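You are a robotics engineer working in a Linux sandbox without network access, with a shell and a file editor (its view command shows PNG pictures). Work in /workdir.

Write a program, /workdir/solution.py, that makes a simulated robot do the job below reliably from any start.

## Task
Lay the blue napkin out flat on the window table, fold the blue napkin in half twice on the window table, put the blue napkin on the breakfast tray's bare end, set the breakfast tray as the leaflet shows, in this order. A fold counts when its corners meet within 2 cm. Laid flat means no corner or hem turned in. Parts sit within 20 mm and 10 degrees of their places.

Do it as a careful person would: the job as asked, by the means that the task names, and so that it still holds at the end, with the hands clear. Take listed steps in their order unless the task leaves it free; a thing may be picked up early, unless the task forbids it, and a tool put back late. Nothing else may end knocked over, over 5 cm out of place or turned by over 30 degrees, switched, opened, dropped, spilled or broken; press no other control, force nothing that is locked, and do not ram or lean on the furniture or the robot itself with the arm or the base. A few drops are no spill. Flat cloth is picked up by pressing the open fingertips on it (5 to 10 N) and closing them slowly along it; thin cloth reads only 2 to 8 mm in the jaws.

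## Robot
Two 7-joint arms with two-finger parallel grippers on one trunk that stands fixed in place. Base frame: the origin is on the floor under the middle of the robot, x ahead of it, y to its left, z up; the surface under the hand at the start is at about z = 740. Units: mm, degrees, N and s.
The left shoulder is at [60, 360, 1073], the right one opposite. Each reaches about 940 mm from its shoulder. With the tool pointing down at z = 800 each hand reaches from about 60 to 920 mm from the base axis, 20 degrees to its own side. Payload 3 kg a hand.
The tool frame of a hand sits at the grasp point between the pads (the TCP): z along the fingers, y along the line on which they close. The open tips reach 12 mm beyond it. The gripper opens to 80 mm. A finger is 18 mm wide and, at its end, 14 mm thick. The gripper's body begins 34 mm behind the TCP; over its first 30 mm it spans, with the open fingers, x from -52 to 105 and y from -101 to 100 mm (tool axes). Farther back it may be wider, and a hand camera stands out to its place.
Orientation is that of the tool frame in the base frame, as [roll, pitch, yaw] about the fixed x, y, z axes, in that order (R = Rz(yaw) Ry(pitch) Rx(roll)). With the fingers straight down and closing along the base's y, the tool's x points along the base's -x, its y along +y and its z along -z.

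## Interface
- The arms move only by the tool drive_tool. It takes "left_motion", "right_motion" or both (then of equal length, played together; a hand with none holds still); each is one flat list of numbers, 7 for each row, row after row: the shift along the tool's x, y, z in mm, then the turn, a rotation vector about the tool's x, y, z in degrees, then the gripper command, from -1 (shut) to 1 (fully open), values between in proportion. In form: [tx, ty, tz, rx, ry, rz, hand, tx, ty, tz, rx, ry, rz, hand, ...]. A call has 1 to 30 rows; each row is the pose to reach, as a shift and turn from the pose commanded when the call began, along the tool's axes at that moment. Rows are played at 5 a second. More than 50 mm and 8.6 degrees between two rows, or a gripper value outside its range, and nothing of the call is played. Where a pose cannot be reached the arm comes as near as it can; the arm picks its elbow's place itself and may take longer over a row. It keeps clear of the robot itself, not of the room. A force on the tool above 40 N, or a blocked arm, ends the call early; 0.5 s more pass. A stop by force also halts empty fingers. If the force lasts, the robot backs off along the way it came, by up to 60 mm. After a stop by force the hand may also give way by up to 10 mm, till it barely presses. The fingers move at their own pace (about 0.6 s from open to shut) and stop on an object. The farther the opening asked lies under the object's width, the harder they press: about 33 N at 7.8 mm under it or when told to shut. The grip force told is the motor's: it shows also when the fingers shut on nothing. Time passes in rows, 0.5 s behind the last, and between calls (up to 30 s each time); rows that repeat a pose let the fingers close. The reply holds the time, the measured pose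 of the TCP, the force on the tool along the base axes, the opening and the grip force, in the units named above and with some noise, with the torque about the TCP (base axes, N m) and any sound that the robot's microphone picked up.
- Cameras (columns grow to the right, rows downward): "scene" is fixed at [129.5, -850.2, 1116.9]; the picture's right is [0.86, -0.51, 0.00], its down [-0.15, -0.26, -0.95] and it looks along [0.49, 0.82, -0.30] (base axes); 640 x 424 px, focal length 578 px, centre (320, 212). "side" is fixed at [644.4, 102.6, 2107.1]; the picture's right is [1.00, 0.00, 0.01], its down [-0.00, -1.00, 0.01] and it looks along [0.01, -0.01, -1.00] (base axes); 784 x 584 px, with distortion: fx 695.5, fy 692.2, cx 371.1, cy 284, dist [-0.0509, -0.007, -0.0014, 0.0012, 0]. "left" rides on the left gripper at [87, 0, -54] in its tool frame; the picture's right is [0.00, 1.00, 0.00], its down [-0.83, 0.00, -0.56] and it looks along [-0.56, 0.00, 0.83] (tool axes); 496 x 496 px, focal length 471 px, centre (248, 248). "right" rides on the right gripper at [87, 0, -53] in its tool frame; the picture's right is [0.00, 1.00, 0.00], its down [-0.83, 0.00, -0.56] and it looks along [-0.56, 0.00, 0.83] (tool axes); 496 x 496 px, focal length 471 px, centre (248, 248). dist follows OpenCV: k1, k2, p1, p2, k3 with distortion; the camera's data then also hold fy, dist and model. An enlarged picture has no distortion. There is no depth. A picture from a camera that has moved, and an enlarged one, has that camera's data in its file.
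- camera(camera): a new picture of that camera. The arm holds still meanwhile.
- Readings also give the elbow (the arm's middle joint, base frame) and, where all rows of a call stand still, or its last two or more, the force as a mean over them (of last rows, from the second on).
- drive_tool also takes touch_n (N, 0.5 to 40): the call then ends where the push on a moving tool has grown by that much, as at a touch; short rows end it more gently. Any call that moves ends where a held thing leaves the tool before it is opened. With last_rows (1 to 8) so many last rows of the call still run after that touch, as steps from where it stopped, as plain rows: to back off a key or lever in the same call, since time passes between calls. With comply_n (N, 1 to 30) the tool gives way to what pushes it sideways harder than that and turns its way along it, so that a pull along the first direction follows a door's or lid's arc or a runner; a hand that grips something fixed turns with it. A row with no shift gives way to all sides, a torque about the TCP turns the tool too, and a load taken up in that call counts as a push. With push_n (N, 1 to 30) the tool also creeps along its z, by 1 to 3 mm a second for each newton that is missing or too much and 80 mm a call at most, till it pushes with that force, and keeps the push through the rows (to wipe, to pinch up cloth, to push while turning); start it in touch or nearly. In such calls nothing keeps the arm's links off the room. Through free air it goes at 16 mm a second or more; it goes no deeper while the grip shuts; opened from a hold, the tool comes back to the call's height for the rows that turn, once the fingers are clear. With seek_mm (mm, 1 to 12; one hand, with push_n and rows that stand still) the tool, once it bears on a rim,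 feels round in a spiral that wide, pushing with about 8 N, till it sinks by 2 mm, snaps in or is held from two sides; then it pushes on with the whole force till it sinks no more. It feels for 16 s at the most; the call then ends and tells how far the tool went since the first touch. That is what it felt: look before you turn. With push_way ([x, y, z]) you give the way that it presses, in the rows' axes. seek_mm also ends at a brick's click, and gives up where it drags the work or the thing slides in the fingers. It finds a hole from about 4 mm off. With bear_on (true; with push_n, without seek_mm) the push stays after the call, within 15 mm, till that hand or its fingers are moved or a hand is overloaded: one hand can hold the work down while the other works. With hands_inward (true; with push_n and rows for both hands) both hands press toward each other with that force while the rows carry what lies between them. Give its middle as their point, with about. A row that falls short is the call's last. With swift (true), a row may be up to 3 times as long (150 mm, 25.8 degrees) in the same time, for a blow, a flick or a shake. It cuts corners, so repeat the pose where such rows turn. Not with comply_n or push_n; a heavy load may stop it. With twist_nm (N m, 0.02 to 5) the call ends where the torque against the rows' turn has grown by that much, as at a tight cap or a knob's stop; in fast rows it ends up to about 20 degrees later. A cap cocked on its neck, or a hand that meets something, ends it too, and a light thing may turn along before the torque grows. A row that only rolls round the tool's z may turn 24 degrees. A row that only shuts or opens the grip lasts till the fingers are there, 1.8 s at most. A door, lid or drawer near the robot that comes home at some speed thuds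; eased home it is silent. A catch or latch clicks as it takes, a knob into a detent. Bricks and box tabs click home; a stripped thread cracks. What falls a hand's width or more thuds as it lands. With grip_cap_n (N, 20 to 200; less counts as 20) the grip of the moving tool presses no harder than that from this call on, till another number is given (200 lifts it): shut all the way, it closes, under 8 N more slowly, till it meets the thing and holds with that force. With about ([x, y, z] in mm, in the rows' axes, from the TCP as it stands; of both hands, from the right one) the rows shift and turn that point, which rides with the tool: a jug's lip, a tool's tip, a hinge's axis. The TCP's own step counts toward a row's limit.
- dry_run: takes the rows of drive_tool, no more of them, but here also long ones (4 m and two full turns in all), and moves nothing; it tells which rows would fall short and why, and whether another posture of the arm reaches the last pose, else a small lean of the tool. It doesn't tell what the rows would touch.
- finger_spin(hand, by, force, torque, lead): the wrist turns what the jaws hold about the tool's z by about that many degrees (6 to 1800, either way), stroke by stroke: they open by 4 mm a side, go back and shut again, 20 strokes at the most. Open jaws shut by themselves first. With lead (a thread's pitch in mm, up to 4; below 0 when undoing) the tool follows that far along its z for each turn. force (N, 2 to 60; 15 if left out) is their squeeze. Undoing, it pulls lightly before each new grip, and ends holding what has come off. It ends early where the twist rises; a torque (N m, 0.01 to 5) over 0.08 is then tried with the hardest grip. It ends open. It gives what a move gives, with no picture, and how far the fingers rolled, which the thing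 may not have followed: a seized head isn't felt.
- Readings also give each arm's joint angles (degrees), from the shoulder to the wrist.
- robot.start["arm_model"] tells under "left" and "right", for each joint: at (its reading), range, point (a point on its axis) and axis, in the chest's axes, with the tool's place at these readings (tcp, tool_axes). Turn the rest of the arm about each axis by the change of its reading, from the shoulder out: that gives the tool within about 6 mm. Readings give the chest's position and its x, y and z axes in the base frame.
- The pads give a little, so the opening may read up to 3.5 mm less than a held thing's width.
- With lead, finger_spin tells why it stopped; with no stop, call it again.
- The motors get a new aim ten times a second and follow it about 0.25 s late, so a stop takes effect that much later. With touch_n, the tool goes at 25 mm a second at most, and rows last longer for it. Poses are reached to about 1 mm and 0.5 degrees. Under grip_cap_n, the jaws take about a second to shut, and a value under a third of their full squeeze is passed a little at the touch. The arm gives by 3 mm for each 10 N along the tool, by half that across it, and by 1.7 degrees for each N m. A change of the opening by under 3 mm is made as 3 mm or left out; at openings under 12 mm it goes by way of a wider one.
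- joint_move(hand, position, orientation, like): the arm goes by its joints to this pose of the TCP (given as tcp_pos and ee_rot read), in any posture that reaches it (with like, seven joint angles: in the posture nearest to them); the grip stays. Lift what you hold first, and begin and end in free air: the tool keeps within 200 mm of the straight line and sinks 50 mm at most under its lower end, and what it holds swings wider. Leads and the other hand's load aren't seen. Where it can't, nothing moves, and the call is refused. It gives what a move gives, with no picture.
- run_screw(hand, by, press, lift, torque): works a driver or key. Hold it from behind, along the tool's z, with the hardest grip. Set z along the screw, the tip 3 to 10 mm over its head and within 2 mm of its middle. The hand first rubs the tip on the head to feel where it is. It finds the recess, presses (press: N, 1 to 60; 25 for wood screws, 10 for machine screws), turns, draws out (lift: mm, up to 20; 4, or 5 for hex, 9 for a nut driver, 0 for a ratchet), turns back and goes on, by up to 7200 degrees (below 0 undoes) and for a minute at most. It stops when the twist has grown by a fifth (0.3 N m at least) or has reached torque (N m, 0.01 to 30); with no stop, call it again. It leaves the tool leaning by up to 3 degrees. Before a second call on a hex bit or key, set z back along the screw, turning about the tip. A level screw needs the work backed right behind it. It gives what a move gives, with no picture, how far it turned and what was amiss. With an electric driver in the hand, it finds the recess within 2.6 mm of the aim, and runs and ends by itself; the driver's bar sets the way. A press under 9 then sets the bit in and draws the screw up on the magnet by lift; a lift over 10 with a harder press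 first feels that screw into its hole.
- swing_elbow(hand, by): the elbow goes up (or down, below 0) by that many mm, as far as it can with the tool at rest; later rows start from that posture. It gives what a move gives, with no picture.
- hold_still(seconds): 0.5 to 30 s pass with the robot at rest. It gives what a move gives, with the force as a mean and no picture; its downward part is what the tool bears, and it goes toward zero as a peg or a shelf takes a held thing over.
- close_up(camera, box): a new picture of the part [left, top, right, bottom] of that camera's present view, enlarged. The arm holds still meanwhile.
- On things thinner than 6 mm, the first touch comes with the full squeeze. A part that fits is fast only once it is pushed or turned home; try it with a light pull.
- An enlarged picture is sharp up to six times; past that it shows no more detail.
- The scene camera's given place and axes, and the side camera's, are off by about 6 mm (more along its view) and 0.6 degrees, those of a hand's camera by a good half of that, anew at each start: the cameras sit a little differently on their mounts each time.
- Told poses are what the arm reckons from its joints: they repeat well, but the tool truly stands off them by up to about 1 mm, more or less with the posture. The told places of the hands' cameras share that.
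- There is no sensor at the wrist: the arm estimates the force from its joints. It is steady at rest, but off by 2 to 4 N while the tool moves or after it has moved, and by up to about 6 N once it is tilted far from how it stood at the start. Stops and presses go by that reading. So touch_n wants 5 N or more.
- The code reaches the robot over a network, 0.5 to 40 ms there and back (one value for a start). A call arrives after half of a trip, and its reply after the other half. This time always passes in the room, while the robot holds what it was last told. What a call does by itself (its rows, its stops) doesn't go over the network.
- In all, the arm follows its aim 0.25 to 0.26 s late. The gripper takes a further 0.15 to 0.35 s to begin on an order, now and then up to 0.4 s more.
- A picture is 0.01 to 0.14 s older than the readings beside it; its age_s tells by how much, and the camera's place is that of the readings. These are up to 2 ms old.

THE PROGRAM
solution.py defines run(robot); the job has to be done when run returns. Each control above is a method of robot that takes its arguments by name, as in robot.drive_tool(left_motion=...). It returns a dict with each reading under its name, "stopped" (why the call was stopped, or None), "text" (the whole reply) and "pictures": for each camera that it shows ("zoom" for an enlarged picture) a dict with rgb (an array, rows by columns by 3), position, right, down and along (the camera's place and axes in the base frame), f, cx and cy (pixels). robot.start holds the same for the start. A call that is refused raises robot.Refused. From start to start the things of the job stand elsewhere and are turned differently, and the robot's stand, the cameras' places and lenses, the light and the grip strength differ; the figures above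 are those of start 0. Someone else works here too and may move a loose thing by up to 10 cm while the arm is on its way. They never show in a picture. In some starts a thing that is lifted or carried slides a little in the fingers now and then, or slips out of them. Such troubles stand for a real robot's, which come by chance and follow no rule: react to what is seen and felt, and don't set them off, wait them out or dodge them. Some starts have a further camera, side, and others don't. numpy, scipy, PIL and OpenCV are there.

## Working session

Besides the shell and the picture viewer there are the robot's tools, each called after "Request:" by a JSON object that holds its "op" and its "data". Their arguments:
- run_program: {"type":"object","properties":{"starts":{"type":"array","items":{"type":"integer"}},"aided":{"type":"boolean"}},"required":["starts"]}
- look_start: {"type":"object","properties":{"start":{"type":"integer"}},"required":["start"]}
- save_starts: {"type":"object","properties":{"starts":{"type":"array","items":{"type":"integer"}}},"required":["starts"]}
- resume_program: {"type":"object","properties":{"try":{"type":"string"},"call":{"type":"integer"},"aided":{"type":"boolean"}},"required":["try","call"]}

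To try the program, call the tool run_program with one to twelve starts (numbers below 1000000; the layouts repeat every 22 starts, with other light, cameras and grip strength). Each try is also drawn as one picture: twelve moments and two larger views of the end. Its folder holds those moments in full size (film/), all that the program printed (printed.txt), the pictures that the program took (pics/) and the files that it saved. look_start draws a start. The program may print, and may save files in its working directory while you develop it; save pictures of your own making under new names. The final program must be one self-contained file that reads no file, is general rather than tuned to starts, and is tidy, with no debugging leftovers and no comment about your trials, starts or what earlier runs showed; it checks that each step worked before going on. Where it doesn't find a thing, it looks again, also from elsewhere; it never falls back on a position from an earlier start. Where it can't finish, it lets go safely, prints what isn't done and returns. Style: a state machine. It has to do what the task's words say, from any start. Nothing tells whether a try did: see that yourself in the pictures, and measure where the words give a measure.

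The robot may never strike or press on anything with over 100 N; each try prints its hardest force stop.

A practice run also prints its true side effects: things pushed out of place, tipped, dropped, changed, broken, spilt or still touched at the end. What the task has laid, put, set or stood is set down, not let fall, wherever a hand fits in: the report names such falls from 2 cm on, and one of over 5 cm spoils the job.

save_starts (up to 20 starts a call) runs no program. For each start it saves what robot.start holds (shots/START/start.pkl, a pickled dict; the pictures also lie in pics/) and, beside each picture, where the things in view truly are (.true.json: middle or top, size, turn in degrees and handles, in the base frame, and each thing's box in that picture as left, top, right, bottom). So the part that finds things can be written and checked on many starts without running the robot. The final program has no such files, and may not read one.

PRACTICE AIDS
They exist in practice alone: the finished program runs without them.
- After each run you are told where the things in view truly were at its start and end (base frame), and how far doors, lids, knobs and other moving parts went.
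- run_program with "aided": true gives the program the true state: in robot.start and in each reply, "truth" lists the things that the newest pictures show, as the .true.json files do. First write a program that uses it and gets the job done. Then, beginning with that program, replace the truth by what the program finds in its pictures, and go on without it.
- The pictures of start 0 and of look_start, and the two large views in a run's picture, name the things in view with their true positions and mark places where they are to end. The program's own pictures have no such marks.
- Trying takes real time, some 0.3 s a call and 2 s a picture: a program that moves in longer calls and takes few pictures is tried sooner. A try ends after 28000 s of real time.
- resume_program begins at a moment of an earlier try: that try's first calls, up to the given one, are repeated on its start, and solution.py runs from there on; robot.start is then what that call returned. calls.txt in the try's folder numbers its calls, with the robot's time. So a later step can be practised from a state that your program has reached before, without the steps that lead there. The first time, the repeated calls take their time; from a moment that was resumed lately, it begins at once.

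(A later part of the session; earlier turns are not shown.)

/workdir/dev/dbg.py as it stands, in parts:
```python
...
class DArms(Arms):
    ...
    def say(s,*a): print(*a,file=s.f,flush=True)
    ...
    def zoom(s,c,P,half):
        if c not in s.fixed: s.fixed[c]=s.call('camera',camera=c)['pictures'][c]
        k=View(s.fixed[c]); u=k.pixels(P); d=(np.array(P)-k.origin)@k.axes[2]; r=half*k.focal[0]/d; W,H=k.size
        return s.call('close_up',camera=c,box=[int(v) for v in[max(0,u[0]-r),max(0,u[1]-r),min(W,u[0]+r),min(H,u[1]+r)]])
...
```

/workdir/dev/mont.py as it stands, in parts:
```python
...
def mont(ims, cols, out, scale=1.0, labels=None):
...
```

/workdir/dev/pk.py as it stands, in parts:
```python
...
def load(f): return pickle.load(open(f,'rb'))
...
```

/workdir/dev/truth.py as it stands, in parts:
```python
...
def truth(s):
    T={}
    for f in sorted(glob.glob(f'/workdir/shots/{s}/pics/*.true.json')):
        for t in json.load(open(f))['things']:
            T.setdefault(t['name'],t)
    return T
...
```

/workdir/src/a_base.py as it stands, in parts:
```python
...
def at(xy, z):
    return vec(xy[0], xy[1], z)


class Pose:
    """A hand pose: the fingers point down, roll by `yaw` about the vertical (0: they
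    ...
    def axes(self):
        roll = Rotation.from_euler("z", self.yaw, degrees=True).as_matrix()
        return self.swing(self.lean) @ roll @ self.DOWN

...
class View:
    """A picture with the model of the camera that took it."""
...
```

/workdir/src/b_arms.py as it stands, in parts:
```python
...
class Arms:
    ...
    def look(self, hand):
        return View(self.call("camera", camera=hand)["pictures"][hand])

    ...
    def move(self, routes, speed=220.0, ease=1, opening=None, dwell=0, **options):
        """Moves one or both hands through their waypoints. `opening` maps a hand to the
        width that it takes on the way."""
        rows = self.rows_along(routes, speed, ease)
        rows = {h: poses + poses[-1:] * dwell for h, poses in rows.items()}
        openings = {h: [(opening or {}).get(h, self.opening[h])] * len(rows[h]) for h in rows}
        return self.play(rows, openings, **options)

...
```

```bash
cd /workdir; cat src/c_cloth.py dev/dbg.py dev/fx.py dev/exp013.py
```

```text
# ---------------------------------------------------------------- seeing the napkin

def blueness(rgb):
    smooth = cv2.GaussianBlur(rgb.astype(np.float32), (0, 0), 0.8)
    return (smooth[..., 2] - smooth[..., 0]) / (smooth.sum(2) + 30)


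def blue_level(values):
    """The blueness halfway between the cloth's blue squares and their surroundings."""
    blue, rest = values[values > 0.08], values[values < 0.0]
    if len(blue) < 150 or len(rest) < 150:
        return 0.06
    return float(np.clip((np.percentile(blue, 70) + np.median(rest)) / 2, 0.01, 0.09))


def disc(radius):
    return cv2.getStructuringElement(cv2.MORPH_ELLIPSE, (2 * radius + 1, 2 * radius + 1))


def ring(xy, radius, z, count=24):
    angles = np.linspace(0, 2 * np.pi, count, endpoint=False)
    return np.c_[xy[0] + radius * np.cos(angles), xy[1] + radius * np.sin(angles), np.full(count, z)]


def unobstructed(view, opening, bodies=()):
    """The pixels that neither the hand's own fingers nor the given bodies (point clouds) cover."""
    free = np.ones(view.rgb.shape[:2], np.uint8)
    height, width = free.shape
    gap = max(0.0, opening / 2 - 5) * width / 112
    free[int(0.745 * height):, :int(width / 2 - gap)] = 0
    free[int(0.745 * height):, int(width / 2 + gap):] = 0
    for body in bodies:
        if ((body - view.origin) @ view.axes[2]).min() > 30:
            cv2.fillConvexPoly(free, cv2.convexHull(view.pixels(body).astype(np.int32)), 0)
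    return free


class TopView:
    """A picture redrawn as seen from above on a level surface; rows run along x, columns along y."""

    def __init__(self, view, low, high, z, free=None, cell=1.0):
        self.low, self.cell = np.array(low, float), cell
        self.xy = np.stack(np.meshgrid(np.arange(low[0], high[0], cell), np.arange(low[1], high[1], cell),
                                       indexing="ij"), -1)
        points = np.concatenate([self.xy, np.full_like(self.xy[..., :1], z)], -1)
        self.pixels = view.pixels(points).astype(np.float32)
        self.seen = view.inside(self.pixels, 1)
        if free is not None:
            self.seen &= self.sample(free, cv2.INTER_NEAREST) > 0

    def sample(self, image, method=cv2.INTER_LINEAR):
        return cv2.remap(image, self.pixels, None, method)

    def value(self, grid, xy, order=0):
        index = (np.asarray(xy, float) - self.low) / self.cell
        return ndimage.map_coordinates(grid.astype(np.float32), np.moveaxis(np.atleast_2d(index), -1, 0), order=order)


class Outline(TopView):
    """The napkin's outline on a level surface."""

    def __init__(self, view, low, high, z, free):
        super().__init__(view, low, high, z, free)
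        self.blueness = self.sample(blueness(view.rgb))
        self.level = blue_level(self.blueness[self.seen])
        self.blue = cv2.morphologyEx(((self.blueness > self.level) & self.seen).astype(np.uint8),
                                     cv2.MORPH_OPEN, disc(1))
        joined = cv2.morphologyEx(np.pad(self.blue, 20), cv2.MORPH_CLOSE, disc(15))[20:-20, 20:-20]
        labels, count = ndimage.label(joined)
        sizes = np.bincount(labels.ravel(), minlength=2)[1:]
        self.mask = ndimage.binary_fill_holes(labels == 1 + np.argmax(sizes))
        self.area = float(self.mask.sum())
        self.points = self.xy[self.mask]
        self.rim = self.xy[self.mask & ~ndimage.binary_erosion(self.mask)]
        self.sure = cv2.erode(np.pad(self.seen.astype(np.uint8), 1), disc(5))[1:-1, 1:-1]

    def is_sure(self, xy):
        """Whether the surroundings of these points are in the picture."""
        return self.value(self.sure, xy) > 0

    def wedge(self, tip, radius=24.0):
        """The outline's angle at a point of its rim, and the direction into the cloth."""
        offsets = self.points - tip
        near = offsets[np.hypot(*offsets.T) < radius]
        return 360 * len(near) / (np.pi * radius ** 2), unit(near.mean(0)) if len(near) else vec(1, 0)

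    def farthest(self, direction):
        return self.points[np.argmax(self.points @ direction)]

    def spikes(self, radius=22, widest=135.0):
        """The outline's tips as (point, angle, inward direction), sharpest first."""
        kernel = disc(radius).astype(np.float32)
        share = cv2.filter2D(self.mask.astype(np.float32), -1, kernel / kernel.sum(), borderType=cv2.BORDER_CONSTANT)
        rim = self.rim[self.is_sure(self.rim)]
        angles = 360 * self.value(share, rim)
        found = []
        for i in np.argsort(angles):
            if angles[i] > widest:
                break
            if all(norm(rim[i] - tip) > 35 for tip, _, _ in found):
                found.append((rim[i], float(angles[i]), self.wedge(rim[i])[1]))
        return found
import time, pickle
exec(open('/workdir/src/a_base.py').read()); exec(open('/workdir/src/b_arms.py').read())
class DArms(Arms):
    def __init__(s,robot):
        Arms.__init__(s,robot); s.t0=time.time(); s.n=0; s.fixed=dict(robot.start.get('pictures') or {}); s.f=open('log.txt','a')
    def call(s,control,**a):
        r=Arms.call(s,control,**a); s.n+=1
        if r.get('stopped') and 'as much as was asked' not in r['stopped']: s.say('  STOP',r['stopped'])
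        if control=='drive_tool':
            extra=[l for l in r['text'].split('\n') if not l.startswith(('clock','left_','right_','chest','left joints','right joints','stopped','stops so far'))]
            if extra: s.say('  NOTE',extra)
        for k,p in (r.get('pictures') or {}).items():
            pickle.dump(dict(pic=p,truth=r.get('truth'),cam=a.get('camera'),now={k:v for k,v in s.now.items() if k not in('pictures','truth','arm_model','text')}),open(f'p{s.n:03d}_{k}.pkl','wb'))
        return r
    def say(s,*a): print(*a,file=s.f,flush=True)
    def T(s,name):
        for t in s.now.get('truth',[]):
            if t['name']==name: return t
    def corners(s): return np.array(s.T('blue napkin')['own_corners'],float)
    def log(s,msg=''):
        n=s.T('blue napkin'); I=lambda v:' '.join(str(int(round(x))) for x in v)
        s.say(f"#{s.n} {s.now['clock']:.0f}s {msg}: "+' '.join(f"{h[0].upper()}[{I(s.pose(h).p)}|{s.pose(h).yaw:.0f}] w{s.width(h)} fz{s.force(h)[2]:.0f}" for h in HANDS), ('| '+', '.join(I(c) for c in n['own_corners'])+f" open {n['lies_open']}") if n else '')
    def zoom(s,c,P,half):
        if c not in s.fixed: s.fixed[c]=s.call('camera',camera=c)['pictures'][c]
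        k=View(s.fixed[c]); u=k.pixels(P); d=(np.array(P)-k.origin)@k.axes[2]; r=half*k.focal[0]/d; W,H=k.size
        return s.call('close_up',camera=c,box=[int(v) for v in[max(0,u[0]-r),max(0,u[1]-r),min(W,u[0]+r),min(H,u[1]+r)]])
def blue(rgb):
    f=rgb.astype(np.float32); return ((f[...,2]-f[...,0])/(f.sum(2)+30)>0.06).astype(np.uint8)
def topview(c,x0,x1,y0,y1,z=741,s=1.0):
    xs=np.arange(x1,x0,-s); ys=np.arange(y1,y0,-s); X,Y=np.meshgrid(xs,ys,indexing='ij')
    uv=c.pixels(np.dstack([X,Y,np.full_like(X,z)])).astype(np.float32)
    return cv2.remap(c.rgb,uv[...,0],uv[...,1],cv2.INTER_LINEAR),np.dstack([X,Y])
def save(name,rgb): cv2.imwrite(name+'.png',rgb[...,::-1])
def pinch(b,targets,w=24,force=7,z0=800):
    b.move({h:[p.placed(at(p.p,z0)),p.placed(at(p.p,756.5))] for h,p in targets.items()},opening={h:w for h in targets})
    b.grip(list(targets),[w,w,w,w*.66,w*.33,0],push_n=force); b.log('pinched')
def yaw_for(b,h,p,d):
    "closing along d"
    return b.bearing(h,p)+wrap(azimuth(d)-90-b.bearing(h,p)+SIDE[h]*15,180)-SIDE[h]*15
import os
exec(open('/workdir/dev/dbg.py').read()); exec(open('/workdir/src/c_cloth.py').read())
I=lambda v:' '.join(str(int(round(x))) for x in np.ravel(v))
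class F:
    def __init__(s,robot,y0):
        s.a=DArms(robot); s.y0=y0; s.z=740.
    def level(s,h,xy,yaw,z=755,lean=0):
        b=s.a; d=heading(yaw); d=d*np.sign(d@heading(b.bearing(h,vec(*xy))))
        for l in range(0,36):
            P=Pose(at(xy,z),yaw,d*l+lean)
            if b.stretch(h,P)<=b.STRETCH: break
        return P
    def pinch(s,T,w=44,z0=800,steps=3,force=7,z=755):
        b=s.a; hs=list(T)
        b.move({h:[p.placed(at(p.p,z0)),p.placed(at(p.p,z))] for h,p in T.items()},opening={h:w for h in hs})
        b.grip(hs,[w]*4,push_n=force)
        if min(b.force(h)[2] for h in hs)<force-2: b.grip(hs,[w]*3,push_n=force)
        b.grip(hs,list(np.linspace(w,0,steps+1)[1:]),push_n=force); b.log('pinched')
    def park(s,h): return Pose([450,s.y0+SIDE[h]*380,1050],-SIDE[h]*55)
    def top(s,msg,x=560,y=None,z=1060):
        b=s.a; y=s.y0+20 if y is None else y
        b.move({'left':[Pose([x,y,z],0)],'right':[s.park('right')]},opening={'left':80,'right':80}); b.log(msg); v=b.look('left')
        o=Outline(v,(500,y-260),(990,y+260),742,unobstructed(v,80)); im=o.sample(v.rgb); im[~o.seen]//=3; save(f'o{b.n:03d}',im); return o
    def rect(s,o):
        box=cv2.boxPoints(cv2.minAreaRect(o.points.astype(np.float32))).astype(float); return s.sort(box)
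    def sort(s,c):
        o=np.argsort(c[:,0]); n=o[:2][np.argsort(-c[o[:2],1])]; f=o[2:][np.argsort(-c[o[2:],1])]
        return dict(left=c[n[0]],right=c[n[1]]),dict(left=c[f[0]],right=c[f[1]])
    def release(s,hs,w=30,up=50):
        b=s.a; b.grip(hs,[w]); b.move({k:[b.pose(k).raised(up)] for k in hs})
    def go(s,L,**k): s.a.move({h:[p[h] for p in L] for h in HANDS},**k)
    def mids(s,near,far,inset,lean=0):
        M={h:(near[h]+far[h])/2 for h in HANDS}; T={}
        for h in HANDS:
            ex=unit(far[h]-near[h]); yaw=-SIDE[h]*90; yaw+=wrap(azimuth(ex)-90-yaw,180)
            T[h]=s.level(h,M[h]+unit(M[OTHER[h]]-M[h])*inset[h],yaw,lean=heading(yaw)*lean)
        return T
    def fold1(s):
        b=s.a; y0=s.y0; near,far=s.sort(b.corners()[:,:2]); T=s.mids(near,far,dict(left=11,right=11))
        b.move({h:[T[h].raised(120)] for h in HANDS}); s.pinch(T,w=56)
        C=(T['left'].p+T['right'].p)[:2]/2; D=norm(T['left'].p-T['right'].p)-4; a0=azimuth(T['left'].p-T['right'].p)
        def pair(C,a,z,D): return {h:Pose(at(vec(*C)+heading(a)*SIDE[h]*D/2,z),a-90-SIDE[h]*90) for h in HANDS}
        s.go([pair(C,a0,930,D)]+[pair(C+(vec(705,y0-100)-C)*u,a0*(1-u),930,D) for u in np.linspace(0,1,7)[1:]]); b.log('turned')
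        s.go([pair((705,y0-70),0,895,D),pair((705,y0+60),0,775,D),pair((705,y0+95),0,760,D)],speed=150); b.log('laid')
        s.release(HANDS); return s.top('FOLD1')
exec(open('/workdir/dev/fx.py').read())
def run(robot):
    s=F(robot,50); b=s.a; y0=s.y0
    o=s.fold1()
    near,far=s.rect(o); T=s.mids(near,far,dict(left=13,right=15),13)
    b.move({h:[T[h].moved(vec(0,SIDE[h]*40,120))] for h in HANDS}); s.pinch(T,w=79,z=758,force=9)
    b.move({h:[T[h].raised(180)] for h in HANDS},speed=120); b.log('up'); b.zoom('scene',at(T['left'].p,850),150)
    b.move({h:[T[h].moved(vec(-130,0,180)),T[h].moved(vec(-100,0,140)),T[h].moved(vec(20,0,28)),T[h].moved(vec(50,0,12))] for h in HANDS},speed=120); b.log('laid')
    s.release(HANDS,40); o=s.top('FOLD2',z=980)
    near,far=s.rect(o); M=(far['left']+far['right'])/2; d=unit((near['left']+near['right'])/2-M); b.say(I([near['left'],near['right'],far['left'],far['right']]))
    P=s.level('left',M+d*24,azimuth(d)%360-270); s.pinch({'left':P},w=64,z=760,force=9,z0=820)
    b.move({'left':[P.raised(180)]},speed=120); b.log('up'); b.zoom('scene',at(P.p,850),150)
    Q=lambda x,z: Pose([x,y0+325,z],-90)
    b.move({'left':[Q(580,940)]},speed=150); b.log('over'); b.look('right')
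    b.move({'left':[Q(595,900),Q(700,795),Q(732,772)]},speed=120); b.log('laid')
    s.release(['left'],50); s.top('TRAY',y=y0+325,x=540,z=1000)
```

```bash
cd /workdir; cat dev/exp009.py; cat dev/truth.py dev/pk.py dev/at.py dev/mont.py
```

```text
import os
exec(open('/workdir/dev/dbg.py').read()); exec(open('/workdir/src/c_cloth.py').read())
class Lost(Exception): pass
I=lambda v:' '.join(str(int(round(x))) for x in np.ravel(v))
class J:
    def __init__(s,robot):
        s.a=b=DArms(robot); s.y0=b.T('window table')['top'][1]; s.z=740.; s.edge=525.
        s.bowl=vec(*b.T('coffee bowl')['centre']); s.S=int(os.getcwd().split('start')[-1]); b.say('start',s.S,'y0',s.y0); s.sign={}
    def outline(s,h,z=741):
        b=s.a; v=b.look(h); free=unobstructed(v,b.width(h),[np.r_[ring(s.bowl,48,752),ring(s.bowl,62,816)]])
        o=Outline(v,(s.edge-3,s.y0-260),(990,s.y0+330),z,free)
        im=o.sample(v.rgb); im[~o.seen]//=3; im[o.mask&~ndimage.binary_erosion(o.mask)]=(255,0,0); save(f'o{b.n:03d}',im)
        return o
    def park(s,h): return Pose([450,s.y0+SIDE[h]*380,1050],-SIDE[h]*55)
    def survey(s):
        b=s.a; y0=s.y0
        b.move({'left':[Pose([450,330,1150])],'right':[Pose([450,-250,1150])]}); b.look('left'); b.look('right')
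        b.move({'left':[Pose([660,y0+325,1000])],'right':[Pose([590,y0-330,1020])]}); b.look('left'); b.look('right')
        b.move({'left':[Pose([590,y0+40,1030],-10)],'right':[Pose([660,y0-400,1000],30)]}); b.look('right')
    def grasp_pose(s,h,tip,d,w,e,yaw=None):
        p=tip+d*(e+w/2); P=Pose(at(p,755),yaw_for(s.a,h,p,d) if yaw is None else yaw); s.sign[h]=np.sign(heading(P.yaw+90)@d); return P
    def pinch(s,T,w=44,z0=800,steps=4,force=7,lift=35):
        b=s.a; hs=list(T)
        b.move({h:[p.placed(at(p.p,z0)),p.placed(at(p.p,s.z+15))] for h,p in T.items()},opening={h:w for h in hs})
        b.grip(hs,[w]*5,push_n=force)
        if min(b.force(h)[2] for h in hs)<5: b.grip(hs,[w]*3,push_n=force)
        b.grip(hs,list(np.linspace(w,0,steps+1)[1:]),push_n=force); b.log('pinched')
        if lift: b.move({h:[b.pose(h).raised(lift)] for h in hs},speed=120)
        return min(b.width(h) for h in hs)>0.6
    def pinch_at(s,h,tip,d,z0=800):
        for w,e in ((44,7),(60,10)):
            if s.pinch({h:s.grasp_pose(h,tip,d,w,e)},w=w,z0=z0): return True
            s.a.say('PINCH FAILED',w); z0=790
        return False
    def facing(s,h,az,p):
        "yaw at which the cloth's body lies toward az"
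        mid=s.a.bearing(h,vec(*p))-SIDE[h]*45
        return mid+wrap(az-90*s.sign[h]-mid)
    def held(s,*hs):
        if min(s.a.width(h) for h in hs)<0.6: raise Lost('slipped')
    def letgo(s):
        b=s.a; b.log('letgo')
        hs=[h for h in HANDS if b.width(h)>0.6 and b.opening[h]==0]
        for h in HANDS:
            if h not in hs: b.move({h:[b.pose(h).raised(70),s.park(h)]},opening={h:80})
        if hs:
            b.move({h:[Pose([700,s.y0+20+SIDE[h]*140,1000]),Pose([700,s.y0+20+SIDE[h]*140,800])] for h in hs}); b.grip(hs,[30,30])
            b.move({h:[b.pose(h).raised(70),s.park(h)] for h in hs},opening={h:80 for h in hs})
    def anchor(s):
        b=s.a; y0=s.y0
        watch=Pose([450,y0-380,1080],57,heading(57)*31)
        b.move({'left':[Pose([590,y0+40,1030],-10)],'right':[watch]},opening={'left':80,'right':80})
        o=s.outline('left',744)
        cands=[]
        for tip,ang,d in o.spikes():
            if b.reachable('left',s.grasp_pose('left',tip,d,44,7)): cands.append((abs(ang-75),ang,tip,d))
        cands.sort(key=lambda c:c[0]); b.say('spikes',[(int(c[1]),I(c[2])) for c in cands])
        if not cands: raise Lost('no spike')
        _,_,tip,d=cands[min(s.fails,len(cands)-1)]
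        for rnd in range(3):
            if not s.pinch_at('left',tip,d,z0=850 if rnd==0 else 820): raise Lost('anchor pinch')
            if s.S%2:
                ty=y0-85; yw=np.clip(s.facing('left',-90,(640,y0)),-150,60)
                b.move({'left':[b.pose('left').raised(100),Pose([640,ty,1215],yw*0.5,(20,-20))],'right':[watch,watch]},ease=2,dwell=3); b.log('hang'); s.held('left')
                b.move({'left':[Pose([640,ty-15,1195],yw*0.5,(20,-20)),Pose([650,y0+280,890],yw,(0,-25))]},speed=150)
            else:
                yw=np.clip(s.facing('left',-130,(640,y0)),-170,60)
                b.move({'left':[b.pose('left').raised(100),Pose([620,y0+20,1215],yw*.5,(15,-10)),Pose([440,y0+10,1200],yw)],'right':[watch]*3},ease=2,dwell=1); b.log('hang'); s.held('left')
                b.move({'left':[Pose([440,y0+10,1030],yw),Pose([660,y0+50,1010],yw),Pose([800,y0+290,890],yw,(10,-25))]},speed=180)
            b.log('laid'); s.held('left')
            b.move({'right':[Pose([520,y0-120,960],35)]})
            o=s.outline('right'); hand=b.pose('left').p; tip=o.points[np.argmax(np.hypot(*(o.points-hand[:2]).T)*(((o.points-hand[:2])@vec(.5,.87))<0))]; ang,d=o.wedge(tip)
            span=norm(hand-at(tip,741)); true_off=min(norm(c-hand) for c in b.corners())
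            b.say('tip',I(tip),'angle',int(ang),'span',int(span),'anchor off',int(true_off),'tip off',int(min(norm(c[:2]-tip) for c in b.corners())))
            if true_off<55: return o,tip,d
            b.move({'left':[b.pose('left').placed(vec(min(hand[0],720),y0+170,810))],'right':[watch]}); b.grip(['left'],[30,30]); b.move({'left':[b.pose('left').raised(60)]})
        raise Lost('no anchor')
    def neighbour(s,o,tip,d):
        b=s.a; y0=s.y0; axis=unit(b.pose('left').p[:2]-tip)
        r=np.hypot(*(o.rim-tip).T); Q=o.rim[(r>78)&(r<82)&o.is_sure(o.rim)]
        if not len(Q): raise Lost('no hem')
        lat=(Q-tip)@across(axis)
        Q=Q[np.argmax(np.abs(lat)+8*(lat<0)-40*(Q[:,0]<550))]; _,n=o.wedge(Q,18)
        if not s.pinch_at('right',Q,n): raise Lost('hem pinch')
        D=315; ym=y0+25; yw={'left':np.clip(s.facing('left',-120,(640,y0+180)),-170,50),'right':0}
        b.move({k:[b.pose(k).raised(100),Pose([570,ym+SIDE[k]*D/2,1040],yw[k])] for k in HANDS},ease=2,dwell=3); b.log('two'); s.held(*HANDS)
        b.move({k:[Pose([560,ym+SIDE[k]*D/2,1015],yw[k]),Pose([770,ym+SIDE[k]*D/2,860],yw[k],(15,0))] for k in HANDS},speed=150); b.log('laid3'); s.held(*HANDS)
        b.move({'right':[Pose([770,ym-D/2+20,815],0,(15,0))]}); b.grip(['right'],[30,30])
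        b.move({'right':[b.pose('right').raised(70),Pose([540,ym-50,950],15)],'left':[b.pose('left'),Pose([780,ym+D/2+25,855],yw['left'],(5,-30))]},opening={'right':80}); b.log('rel')
        o=s.outline('right'); tip=o.farthest(vec(-1,0)); ang,d=o.wedge(tip); b.say('X',I(tip),int(ang),'off',int(min(norm(c[:2]-tip) for c in b.corners())))
        if not s.pinch_at('right',tip,d): raise Lost('X pinch')
    def spread(s):
        b=s.a; ym=s.ym=s.y0+22; away=(s.S//2)%2
        az={'left':-135,'right':135} if away else {'left':-45,'right':45}
        yw={}
        for k in HANDS:
            y=s.facing(k,az[k],(700,ym+SIDE[k]*130)); yw[k]=-SIDE[k]*np.clip(-SIDE[k]*y,-45,135)
        b.say('away',away,'yaws',yw)
        P=lambda k,x,z,D,lean=0: Pose([x,ym+SIDE[k]*D/2,z],yw[k],(lean,0))
        D=245
        b.move({k:[b.pose(k).raised(100),P(k,680,1090,D,10)] for k in HANDS},ease=2,dwell=2); b.log('adjacent'); s.held(*HANDS)
        for D in (260,270,280):
            b.move({k:[P(k,680,1090,D,10)] for k in HANDS},dwell=2,ease=0); b.say(f'D{D} fy {b.force("left")[1]} {b.force("right")[1]} w {b.width("left")} {b.width("right")}')
        s.held(*HANDS); D=268; b.zoom('scene',[680,ym,920],260)
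        if away:
            b.move({k:[P(k,470,1080,D),P(k,470,900,D),P(k,650,830,D),P(k,830,772,D)] for k in HANDS},speed=150)
        else:
            b.move({k:[P(k,880,1065,D,40),P(k,870,1035,D,40),P(k,620,790,D,10),P(k,565,758,D)] for k in HANDS},speed=150)
        b.log('flat?'); s.held(*HANDS)
        b.grip(HANDS,[22,44]); b.move({k:[b.pose(k).raised(50)] for k in HANDS})
        s.view('RESULT')
    def view(s,msg):
        b=s.a; b.move({'left':[Pose([540,s.ym+10,1120],0)],'right':[s.park('right')]},opening={'left':80,'right':80}); b.log(msg); return s.outline('left')
    def flat(s):
        c=s.a.corners(); d=np.sort([norm(c[i]-c[j]) for i in range(4) for j in range(i)]); s.a.say('dists',I(d)); return d[0]>270 and d[4]>400
    def sorted_corners(s):
        c=s.a.corners()[:,:2]; o=np.argsort(c[:,0]); n=o[:2][np.argsort(-c[o[:2],1])]; f=o[2:][np.argsort(-c[o[2:],1])]
        return dict(left=n[0],right=n[1]),dict(left=f[0],right=f[1])
    def pinch_tests(s):
        b=s.a; near,far=s.sorted_corners(); b.move({'left':[s.park('left')]})
        tests=[('d',32,7,3),('x',32,7,3),('x',44,4,4),('y',44,7,4),('d',44,7,1),('x',44,10,1),('d',44,0,4),('x',60,7,4),('d',60,20,4),('y',60,-5,4),('d',32,2,3),('x',24,5,2)]
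        tests=tests[s.S%3*4:]+tests[:s.S%3*4]
        for i,(kind,w,e,steps) in enumerate(tests[:10]):
            h=HANDS[i//5]
            if i==5: b.move({'left':[s.park('left')]})
            c=b.corners()[:,:2]; T=c[near[h]]; ex=unit(c[far[h]]-T); ey=unit(c[near[OTHER[h]]]-T)
            tip,d={'d':(T,unit(ex+ey)),'x':(T+ey*14,ex),'y':(T+ex*14,ey)}[kind]
            P=s.grasp_pose(h,tip,d,w,e); ok=s.pinch({h:P},w=w,steps=steps,z0=790); c1=b.corners()[near[h]]-b.pose(h).p; wd=b.width(h)
            b.move({h:[P.raised(4)]}); b.grip([h],[w]); b.move({h:[P.raised(40)]})
            m=b.corners()[near[h]][:2]-T
            b.say('TEST',h,kind,w,e,steps,'w',wd,'corner rel',I([c1[:2]@ex,c1[:2]@ey,c1[2]]),'moved',I([m@ex,m@ey]))
    def fold1(s):
        b=s.a; near,far=s.sorted_corners(); c=b.corners()[:,:2]; T={}; E={}; kind='dx'[s.S%2]; w,e=44,6; H={}
        for h in HANDS:
            N,F=c[near[h]],c[far[h]]; ex=unit(F-N); ey=unit(c[near[OTHER[h]]]-N)
            tip,d={'d':(N,unit(ex+ey)),'x':(N+ey*14,ex)}[kind]
            yaw=-SIDE[h]*(135 if kind=='d' else 90); yaw+=wrap(azimuth(d)-90-yaw,180)
            T[h]=s.grasp_pose(h,tip,d,w,e,yaw); g=T[h].p[:2]-N
            E[h]=Pose(at(F-ex*(g@ex)+ey*(g@ey),772),yaw+(SIDE[h]*90 if kind=='d' else 0))
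        b.move({h:[T[h].raised(90)] for h in HANDS})
        if not s.pinch(T,w=w,lift=0): raise Lost('fold1 pinch')
        R={h:[T[h].toward(E[h],u).raised(105*np.sin(np.pi*u)) for u in np.linspace(0,1,11)[1:]] for h in HANDS}
        b.move(R,speed=130); b.log('over'); b.zoom('scene',[760,s.ym,780],200)
        b.grip(HANDS,[22,44]); b.move({k:[b.pose(k).raised(50)] for k in HANDS})
        s.view('FOLD1 '+kind); c=b.corners(); b.say('GAP1',kind,[I(c[near[h]]-c[far[h]]) for h in HANDS]); s.near,s.far=near,far
    def fold2(s):
        b=s.a; o=s.outline('left'); (cx,cy),(a1,a2),ang=cv2.minAreaRect(o.points.astype(np.float32)); C=vec(cx,cy)
        ey=heading(ang if a1>a2 else ang+90); ey*=np.sign(ey[1]); Ln=max(a1,a2); ex=-across(ey); b.say('strip',I(C),I([a1,a2]))
        b.move({'left':[s.park('left')]}); h='right'; M=C-ey*Ln/2; kind=(s.S//2)%2
        if kind==0: w=56; P=s.grasp_pose(h,M,ey,w,6)
        else: w=76; p=M+ey*12; P=Pose(at(p,755),yaw_for(b,h,p,ex))
        g=(P.p[:2]-M)@ey; E=P.placed(at(C+ey*(Ln/2-g),780))
        b.move({h:[P.raised(90)]})
        if not s.pinch({h:P},w=w,lift=0,force=9): raise Lost('fold2 pinch')
        b.move({h:[P.toward(E,u).raised(105*np.sin(np.pi*u)) for u in np.linspace(0,1,11)[1:6]]},speed=130); b.log('apex'); b.zoom('scene',at(C,800),170)
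        b.move({h:[P.toward(E,u).raised(105*np.sin(np.pi*u)) for u in np.linspace(0,1,11)[6:]]},speed=130); b.log('over2'); b.zoom('scene',at(C,800),170)
        b.grip([h],[w/2,w]); b.move({h:[b.pose(h).raised(60),s.park(h)]})
        s.view(f'FOLD2 {kind}')
def run(robot):
    j=J(robot); j.fails=0; j.survey(); ok=False
    for k in range(2):
        try:
            j.neighbour(*j.anchor()); j.spread(); ok=j.flat()
            if ok: break
        except Lost as e:
            j.a.say('LOST',e); j.fails+=1; j.letgo()
        if j.a.now['clock']>130: break
    if ok:
        try:
            if j.S>=8: j.pinch_tests()
            else: j.fold1(); j.fold2()
        except Lost as e: j.a.say('LOST',e)
import json,glob,pickle
def truth(s):
    T={}
    for f in sorted(glob.glob(f'/workdir/shots/{s}/pics/*.true.json')):
        for t in json.load(open(f))['things']:
            T.setdefault(t['name'],t)
    return T
def start(s): return pickle.load(open(f'/workdir/shots/{s}/start.pkl','rb'))
import sys,glob,pickle,cv2,os
sys.path.insert(0,'/workdir/dev')
from mont import mont
def load(f): return pickle.load(open(f,'rb'))
if __name__=='__main__':
    cols=int(sys.argv[1]); sc=float(sys.argv[2]); fs=[]
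    for a in sys.argv[3:]:
        r,p=a.split('/'); fs+=sorted(glob.glob(f'/workdir/runs/{r}/{p}'+('' if '.' in p else '*.pkl')))
    ims=[load(f)['pic']['rgb'][...,::-1] if f.endswith('pkl') else cv2.imread(f) for f in fs]
    H=int(496*sc); ims=[cv2.resize(i,(int(i.shape[1]*H/i.shape[0]),H),interpolation=cv2.INTER_AREA) for i in ims]
    ims=[i[:,max(0,(i.shape[1]-int(H*1.15))//2):][:,:int(H*1.15)] for i in ims] if len(set(i.shape[1] for i in ims))>1 else ims
    mont(ims,cols,'/workdir/view/a.png',1,[f.split('/')[-2].split('start')[1]+':'+os.path.basename(f)[:-4] for f in fs]); print(len(fs))
# usage: at.py RUN cols scale regex offset kind : for each log line matching regex '#n ...' show picture number n+offset (first at/after)
import sys,glob,re,cv2,os,pickle
sys.path.insert(0,'/workdir/dev')
from mont import mont
run,cols,sc,rx,kind=sys.argv[1],int(sys.argv[2]),float(sys.argv[3]),sys.argv[4],sys.argv[5]
only=[int(a) for a in sys.argv[6:]]
ims=[];lab=[]
for d in sorted(glob.glob(f'/workdir/runs/{run}_start*'),key=lambda d:int(d.split('start')[1])):
    S=int(d.split('start')[1])
    if only and S not in only: continue
    for l in open(d+'/log.txt'):
        m=re.match(r'#(\d+) ',l)
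        if m and re.search(rx,l):
            n=int(m.group(1))
            fs=sorted(glob.glob(d+('/o*.png' if kind=='o' else f'/p*_{kind}.pkl')))
            fs=[f for f in fs if int(re.search(r'(\d{3})',os.path.basename(f)).group(1))>=n]
            if fs:
                f=fs[0]; im=cv2.imread(f) if kind=='o' else pickle.load(open(f,'rb'))['pic']['rgb'][...,::-1]
                H=int(470*sc); ims.append(cv2.resize(im,(int(im.shape[1]*H/im.shape[0]),H),interpolation=cv2.INTER_AREA)); lab.append(f'{S}:{os.path.basename(f)[:4]}')
mont(ims,cols,'/workdir/view/a.png',1,lab); print(len(ims))
import cv2, numpy as np
def mont(ims, cols, out, scale=1.0, labels=None):
    ims=[cv2.resize(i,None,fx=scale,fy=scale,interpolation=cv2.INTER_AREA) if scale!=1 else i.copy() for i in ims]
    h=max(i.shape[0] for i in ims); w=max(i.shape[1] for i in ims)
    rows=(len(ims)+cols-1)//cols
    M=np.zeros((rows*h,cols*w,3),np.uint8)
    for k,i in enumerate(ims):
        if i.ndim==2: i=cv2.cvtColor(i,cv2.COLOR_GRAY2BGR)
        i=np.ascontiguousarray(i)
        if labels: cv2.putText(i,str(labels[k]),(4,16),0,0.55,(0,255,0),2)
        M[k//cols*h:k//cols*h+i.shape[0],k%cols*w:k%cols*w+i.shape[1]]=i
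    cv2.imwrite(out,M)
```

```bash
cd /workdir; python dev/pk.py 3 1 '009_start0/p002' '009_start0/p003' '009_start0/p005' '009_start2/p003' '009_start2/p006' '009_start7/p008'; python - <<'E'
import sys; sys.path.insert(0,'dev')
from truth import *
for k,t in truth(0).items(): print(t)
E
```

```text
6
{'name': 'blue napkin', 'centre': [757.0, 113.0, 761.0], 'corners': [[803.0, 209.0, 749.0], [685.0, 157.0, 765.0], [687.0, 24.0, 741.0], [826.0, 53.0, 741.0]], 'top_z': 804.0, 'own_corners': [[747.0, 140.0, 741.0], [803.0, 209.0, 749.0], [728.0, 68.0, 749.0], [687.0, 24.0, 741.0]], 'lies_open': 0.17, 'box': [0, 125, 208, 272]}
{'name': 'window table', 'top': [925.0, 100.0, 740.0], 'size': [1070.0, 800.0], 'yaw': -90.0}
{'name': "breakfast tray's bare end", 'top': [673.0, 425.0, 747.0], 'size': [226.0, 206.0], 'yaw': -90.0}
{'name': 'coffee bowl', 'centre': [762.0, -184.0, 782.0], 'size': [106.0, 103.0, 61.0], 'yaw': -92.0, 'tilt': 0, 'foot_top_z': [752.0, 813.0]}
{'name': 'egg cup', 'centre': [777.0, -312.0, 773.0], 'size': [48.0, 48.0, 42.0], 'yaw': -56.0, 'tilt': 0, 'foot_top_z': [752.0, 794.0]}
{'name': 'butter pot', 'centre': [586.0, -90.0, 760.0], 'size': [50.0, 50.0, 40.0], 'yaw': 93.0, 'tilt': 0, 'foot_top_z': [740.0, 780.0]}
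{'name': 'boiled egg', 'centre': [709.0, -278.0, 780.0], 'size': [42.0, 42.0, 54.0], 'yaw': -92.0, 'tilt': 0, 'foot_top_z': [753.0, 808.0]}
{'name': 'butter pot lid', 'centre': [637.0, -249.0, 767.0], 'size': [52.0, 52.0, 30.0], 'yaw': 59.0, 'tilt': 0, 'foot_top_z': [752.0, 782.0]}
{'name': 'crockery board', 'centre': [706.0, -217.0, 751.0], 'size': [200.0, 240.0, 23.0], 'yaw': -92.0, 'tilt': 0, 'foot_top_z': [740.0, 763.0]}
{'name': 'breakfast tray', 'centre': [745.0, 425.0, 750.0], 'size': [250.0, 370.0, 20.0], 'yaw': -90.0, 'tilt': 0, 'foot_top_z': [740.0, 760.0], 'box': [291, 0, 496, 337]}
```

View /workdir/view/a.png

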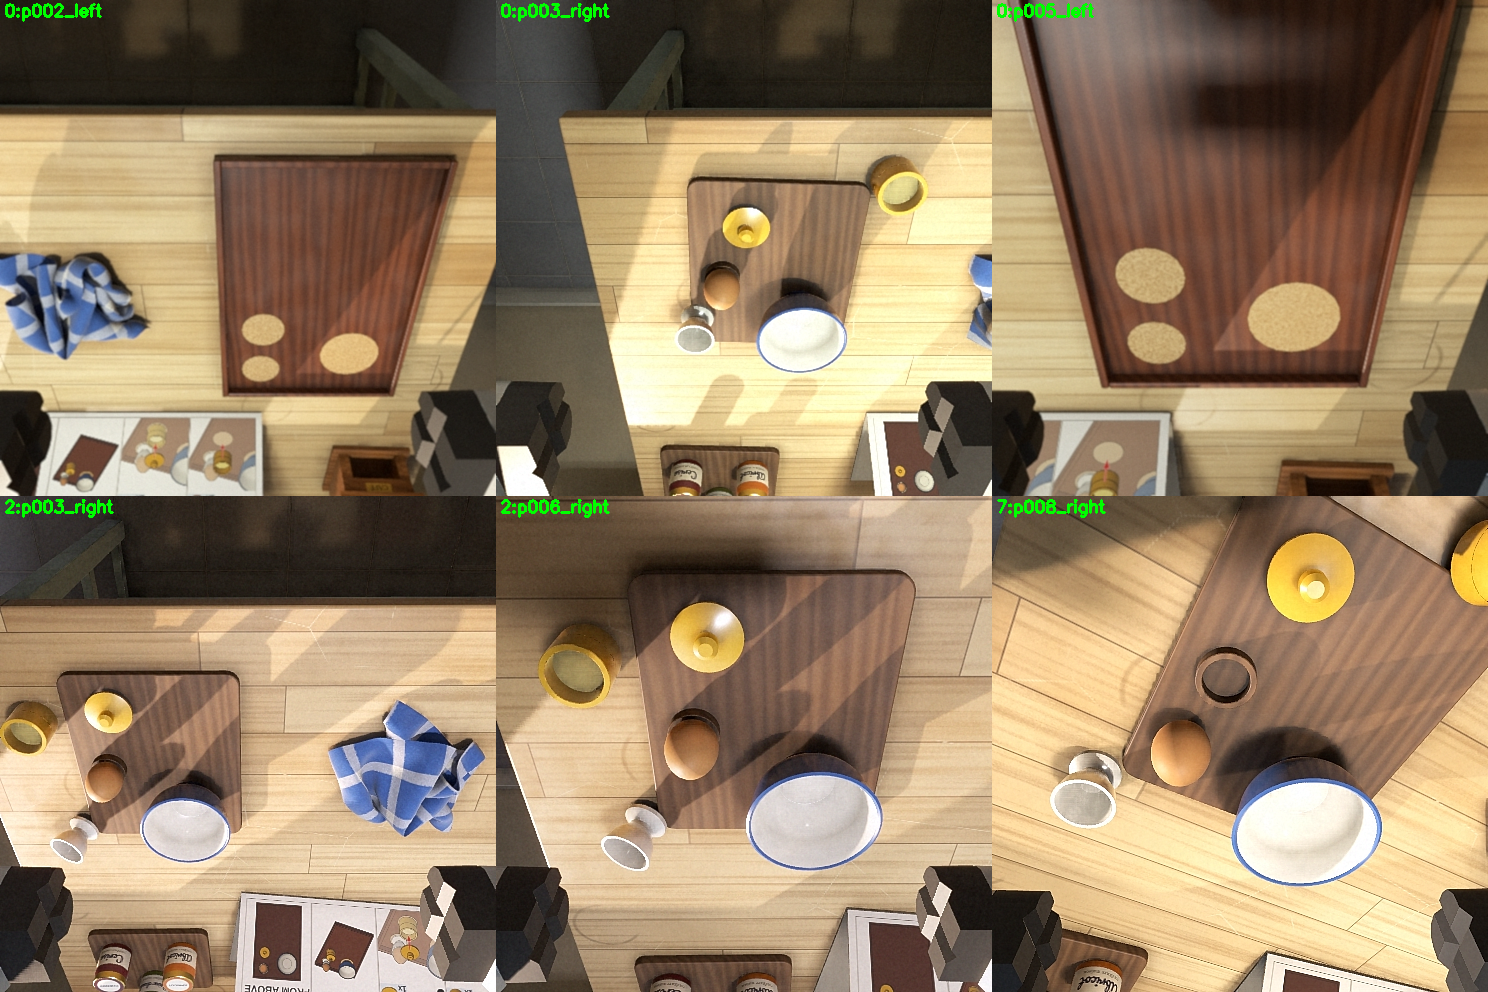

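```bash
cd /workdir; cat > dev/fing.py <<'E'
import sys,pickle,glob
sys.path.insert(0,'/workdir/dev')
exec(open('/workdir/src/a_base.py').read())
from mont import mont
L=lambda f:pickle.load(open(f,'rb'))
ims=[]
for s in (2,5,9):
  d=L(f'runs/009_start{s}/p006_right.pkl'); v=View(d['pic']); n=d['now']
  R=Rotation.from_euler('xyz',n['right_ee_rot'],degrees=True).as_matrix(); p=np.array(n['right_tcp_pos'])
  print(s,((v.origin-p)@R).round(1),(v.axes@R).round(3).tolist(),v.focal,n['right_width'])
  im=(255*(v.rgb/255.)**0.6).astype(np.uint8)
  ims+= [cv2.resize(im[356:496,0:110],None,fx=3.5,fy=3.5,interpolation=cv2.INTER_CUBIC)[...,::-1],cv2.resize(im[356:496,386:496],None,fx=3.5,fy=3.5,interpolation=cv2.INTER_CUBIC)[...,::-1]]
mont(ims[:4],4,'view/a.png')
E
python dev/fing.py
```

```text
2 [ 87.2  -0.5 -53.7] [[0.0, 1.0, -0.001], [-0.827, -0.0, -0.562], [-0.562, 0.001, 0.827]] [470.6 470.6] 80.1
5 [ 86.6   0.6 -53.7] [[-0.001, 1.0, -0.001], [-0.827, -0.001, -0.562], [-0.562, 0.0, 0.827]] [470.6 470.6] 79.9
9 [ 86.2   0.1 -53.8] [[0.0, 1.0, 0.0], [-0.827, 0.0, -0.562], [-0.562, -0.0, 0.827]] [470.6 470.6] 80.0
```

View /workdir/view/a.png

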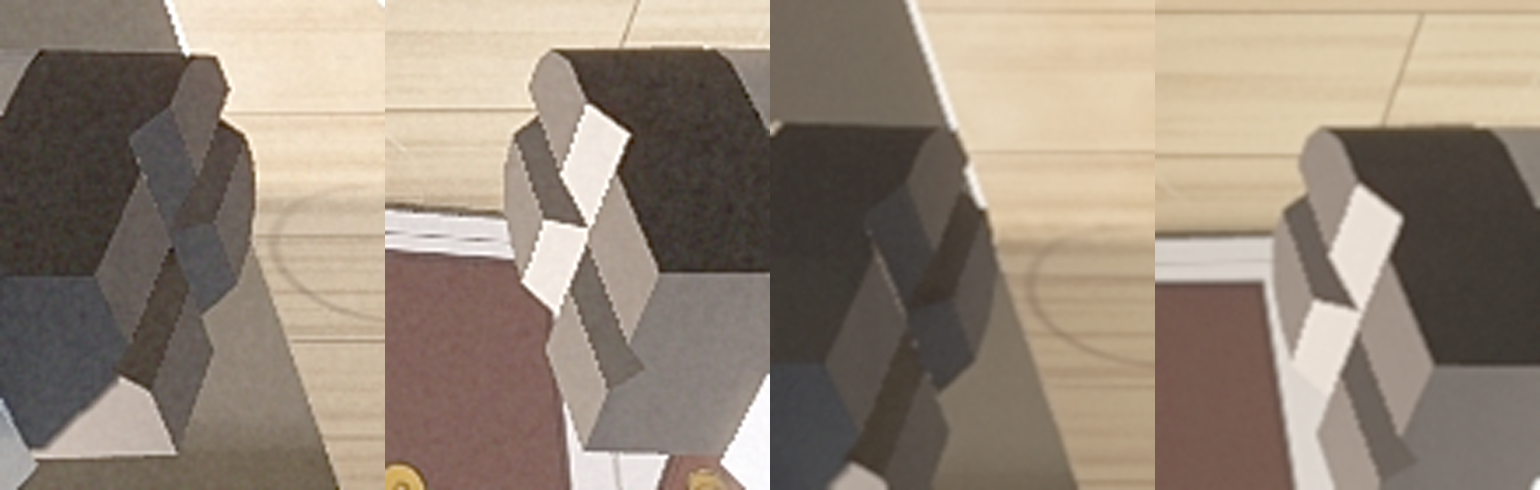

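```bash
cd /workdir; cat > solution.py <<'E'
import os
exec(open('/workdir/dev/dbg.py').read())
def run(robot):
    b=DArms(robot); y0=b.T('window table')['top'][1]; S=int(os.getcwd().split('start')[-1])
    rng=np.random.default_rng(S)
    b.move({'left':[Pose([470,y0+300,1120])],'right':[Pose([470,y0-310,1120])]}); b.look('left'); b.look('right')
    T={n:b.T(n) for n in('coffee bowl','egg cup','boiled egg','butter pot','butter pot lid')}
    if S%6==0:
        for n,t in T.items(): b.zoom('scene',t['centre'],75)
    for n,t in T.items():
        yaw=rng.uniform(-40,60)
        b.move({'right':[Pose(at(t['centre'],max(t['foot_top_z'][1]+95,880)),yaw)]},speed=240,ease=0); b.look('right'); b.say(b.n,n)
E
```

```text
(no output)
```

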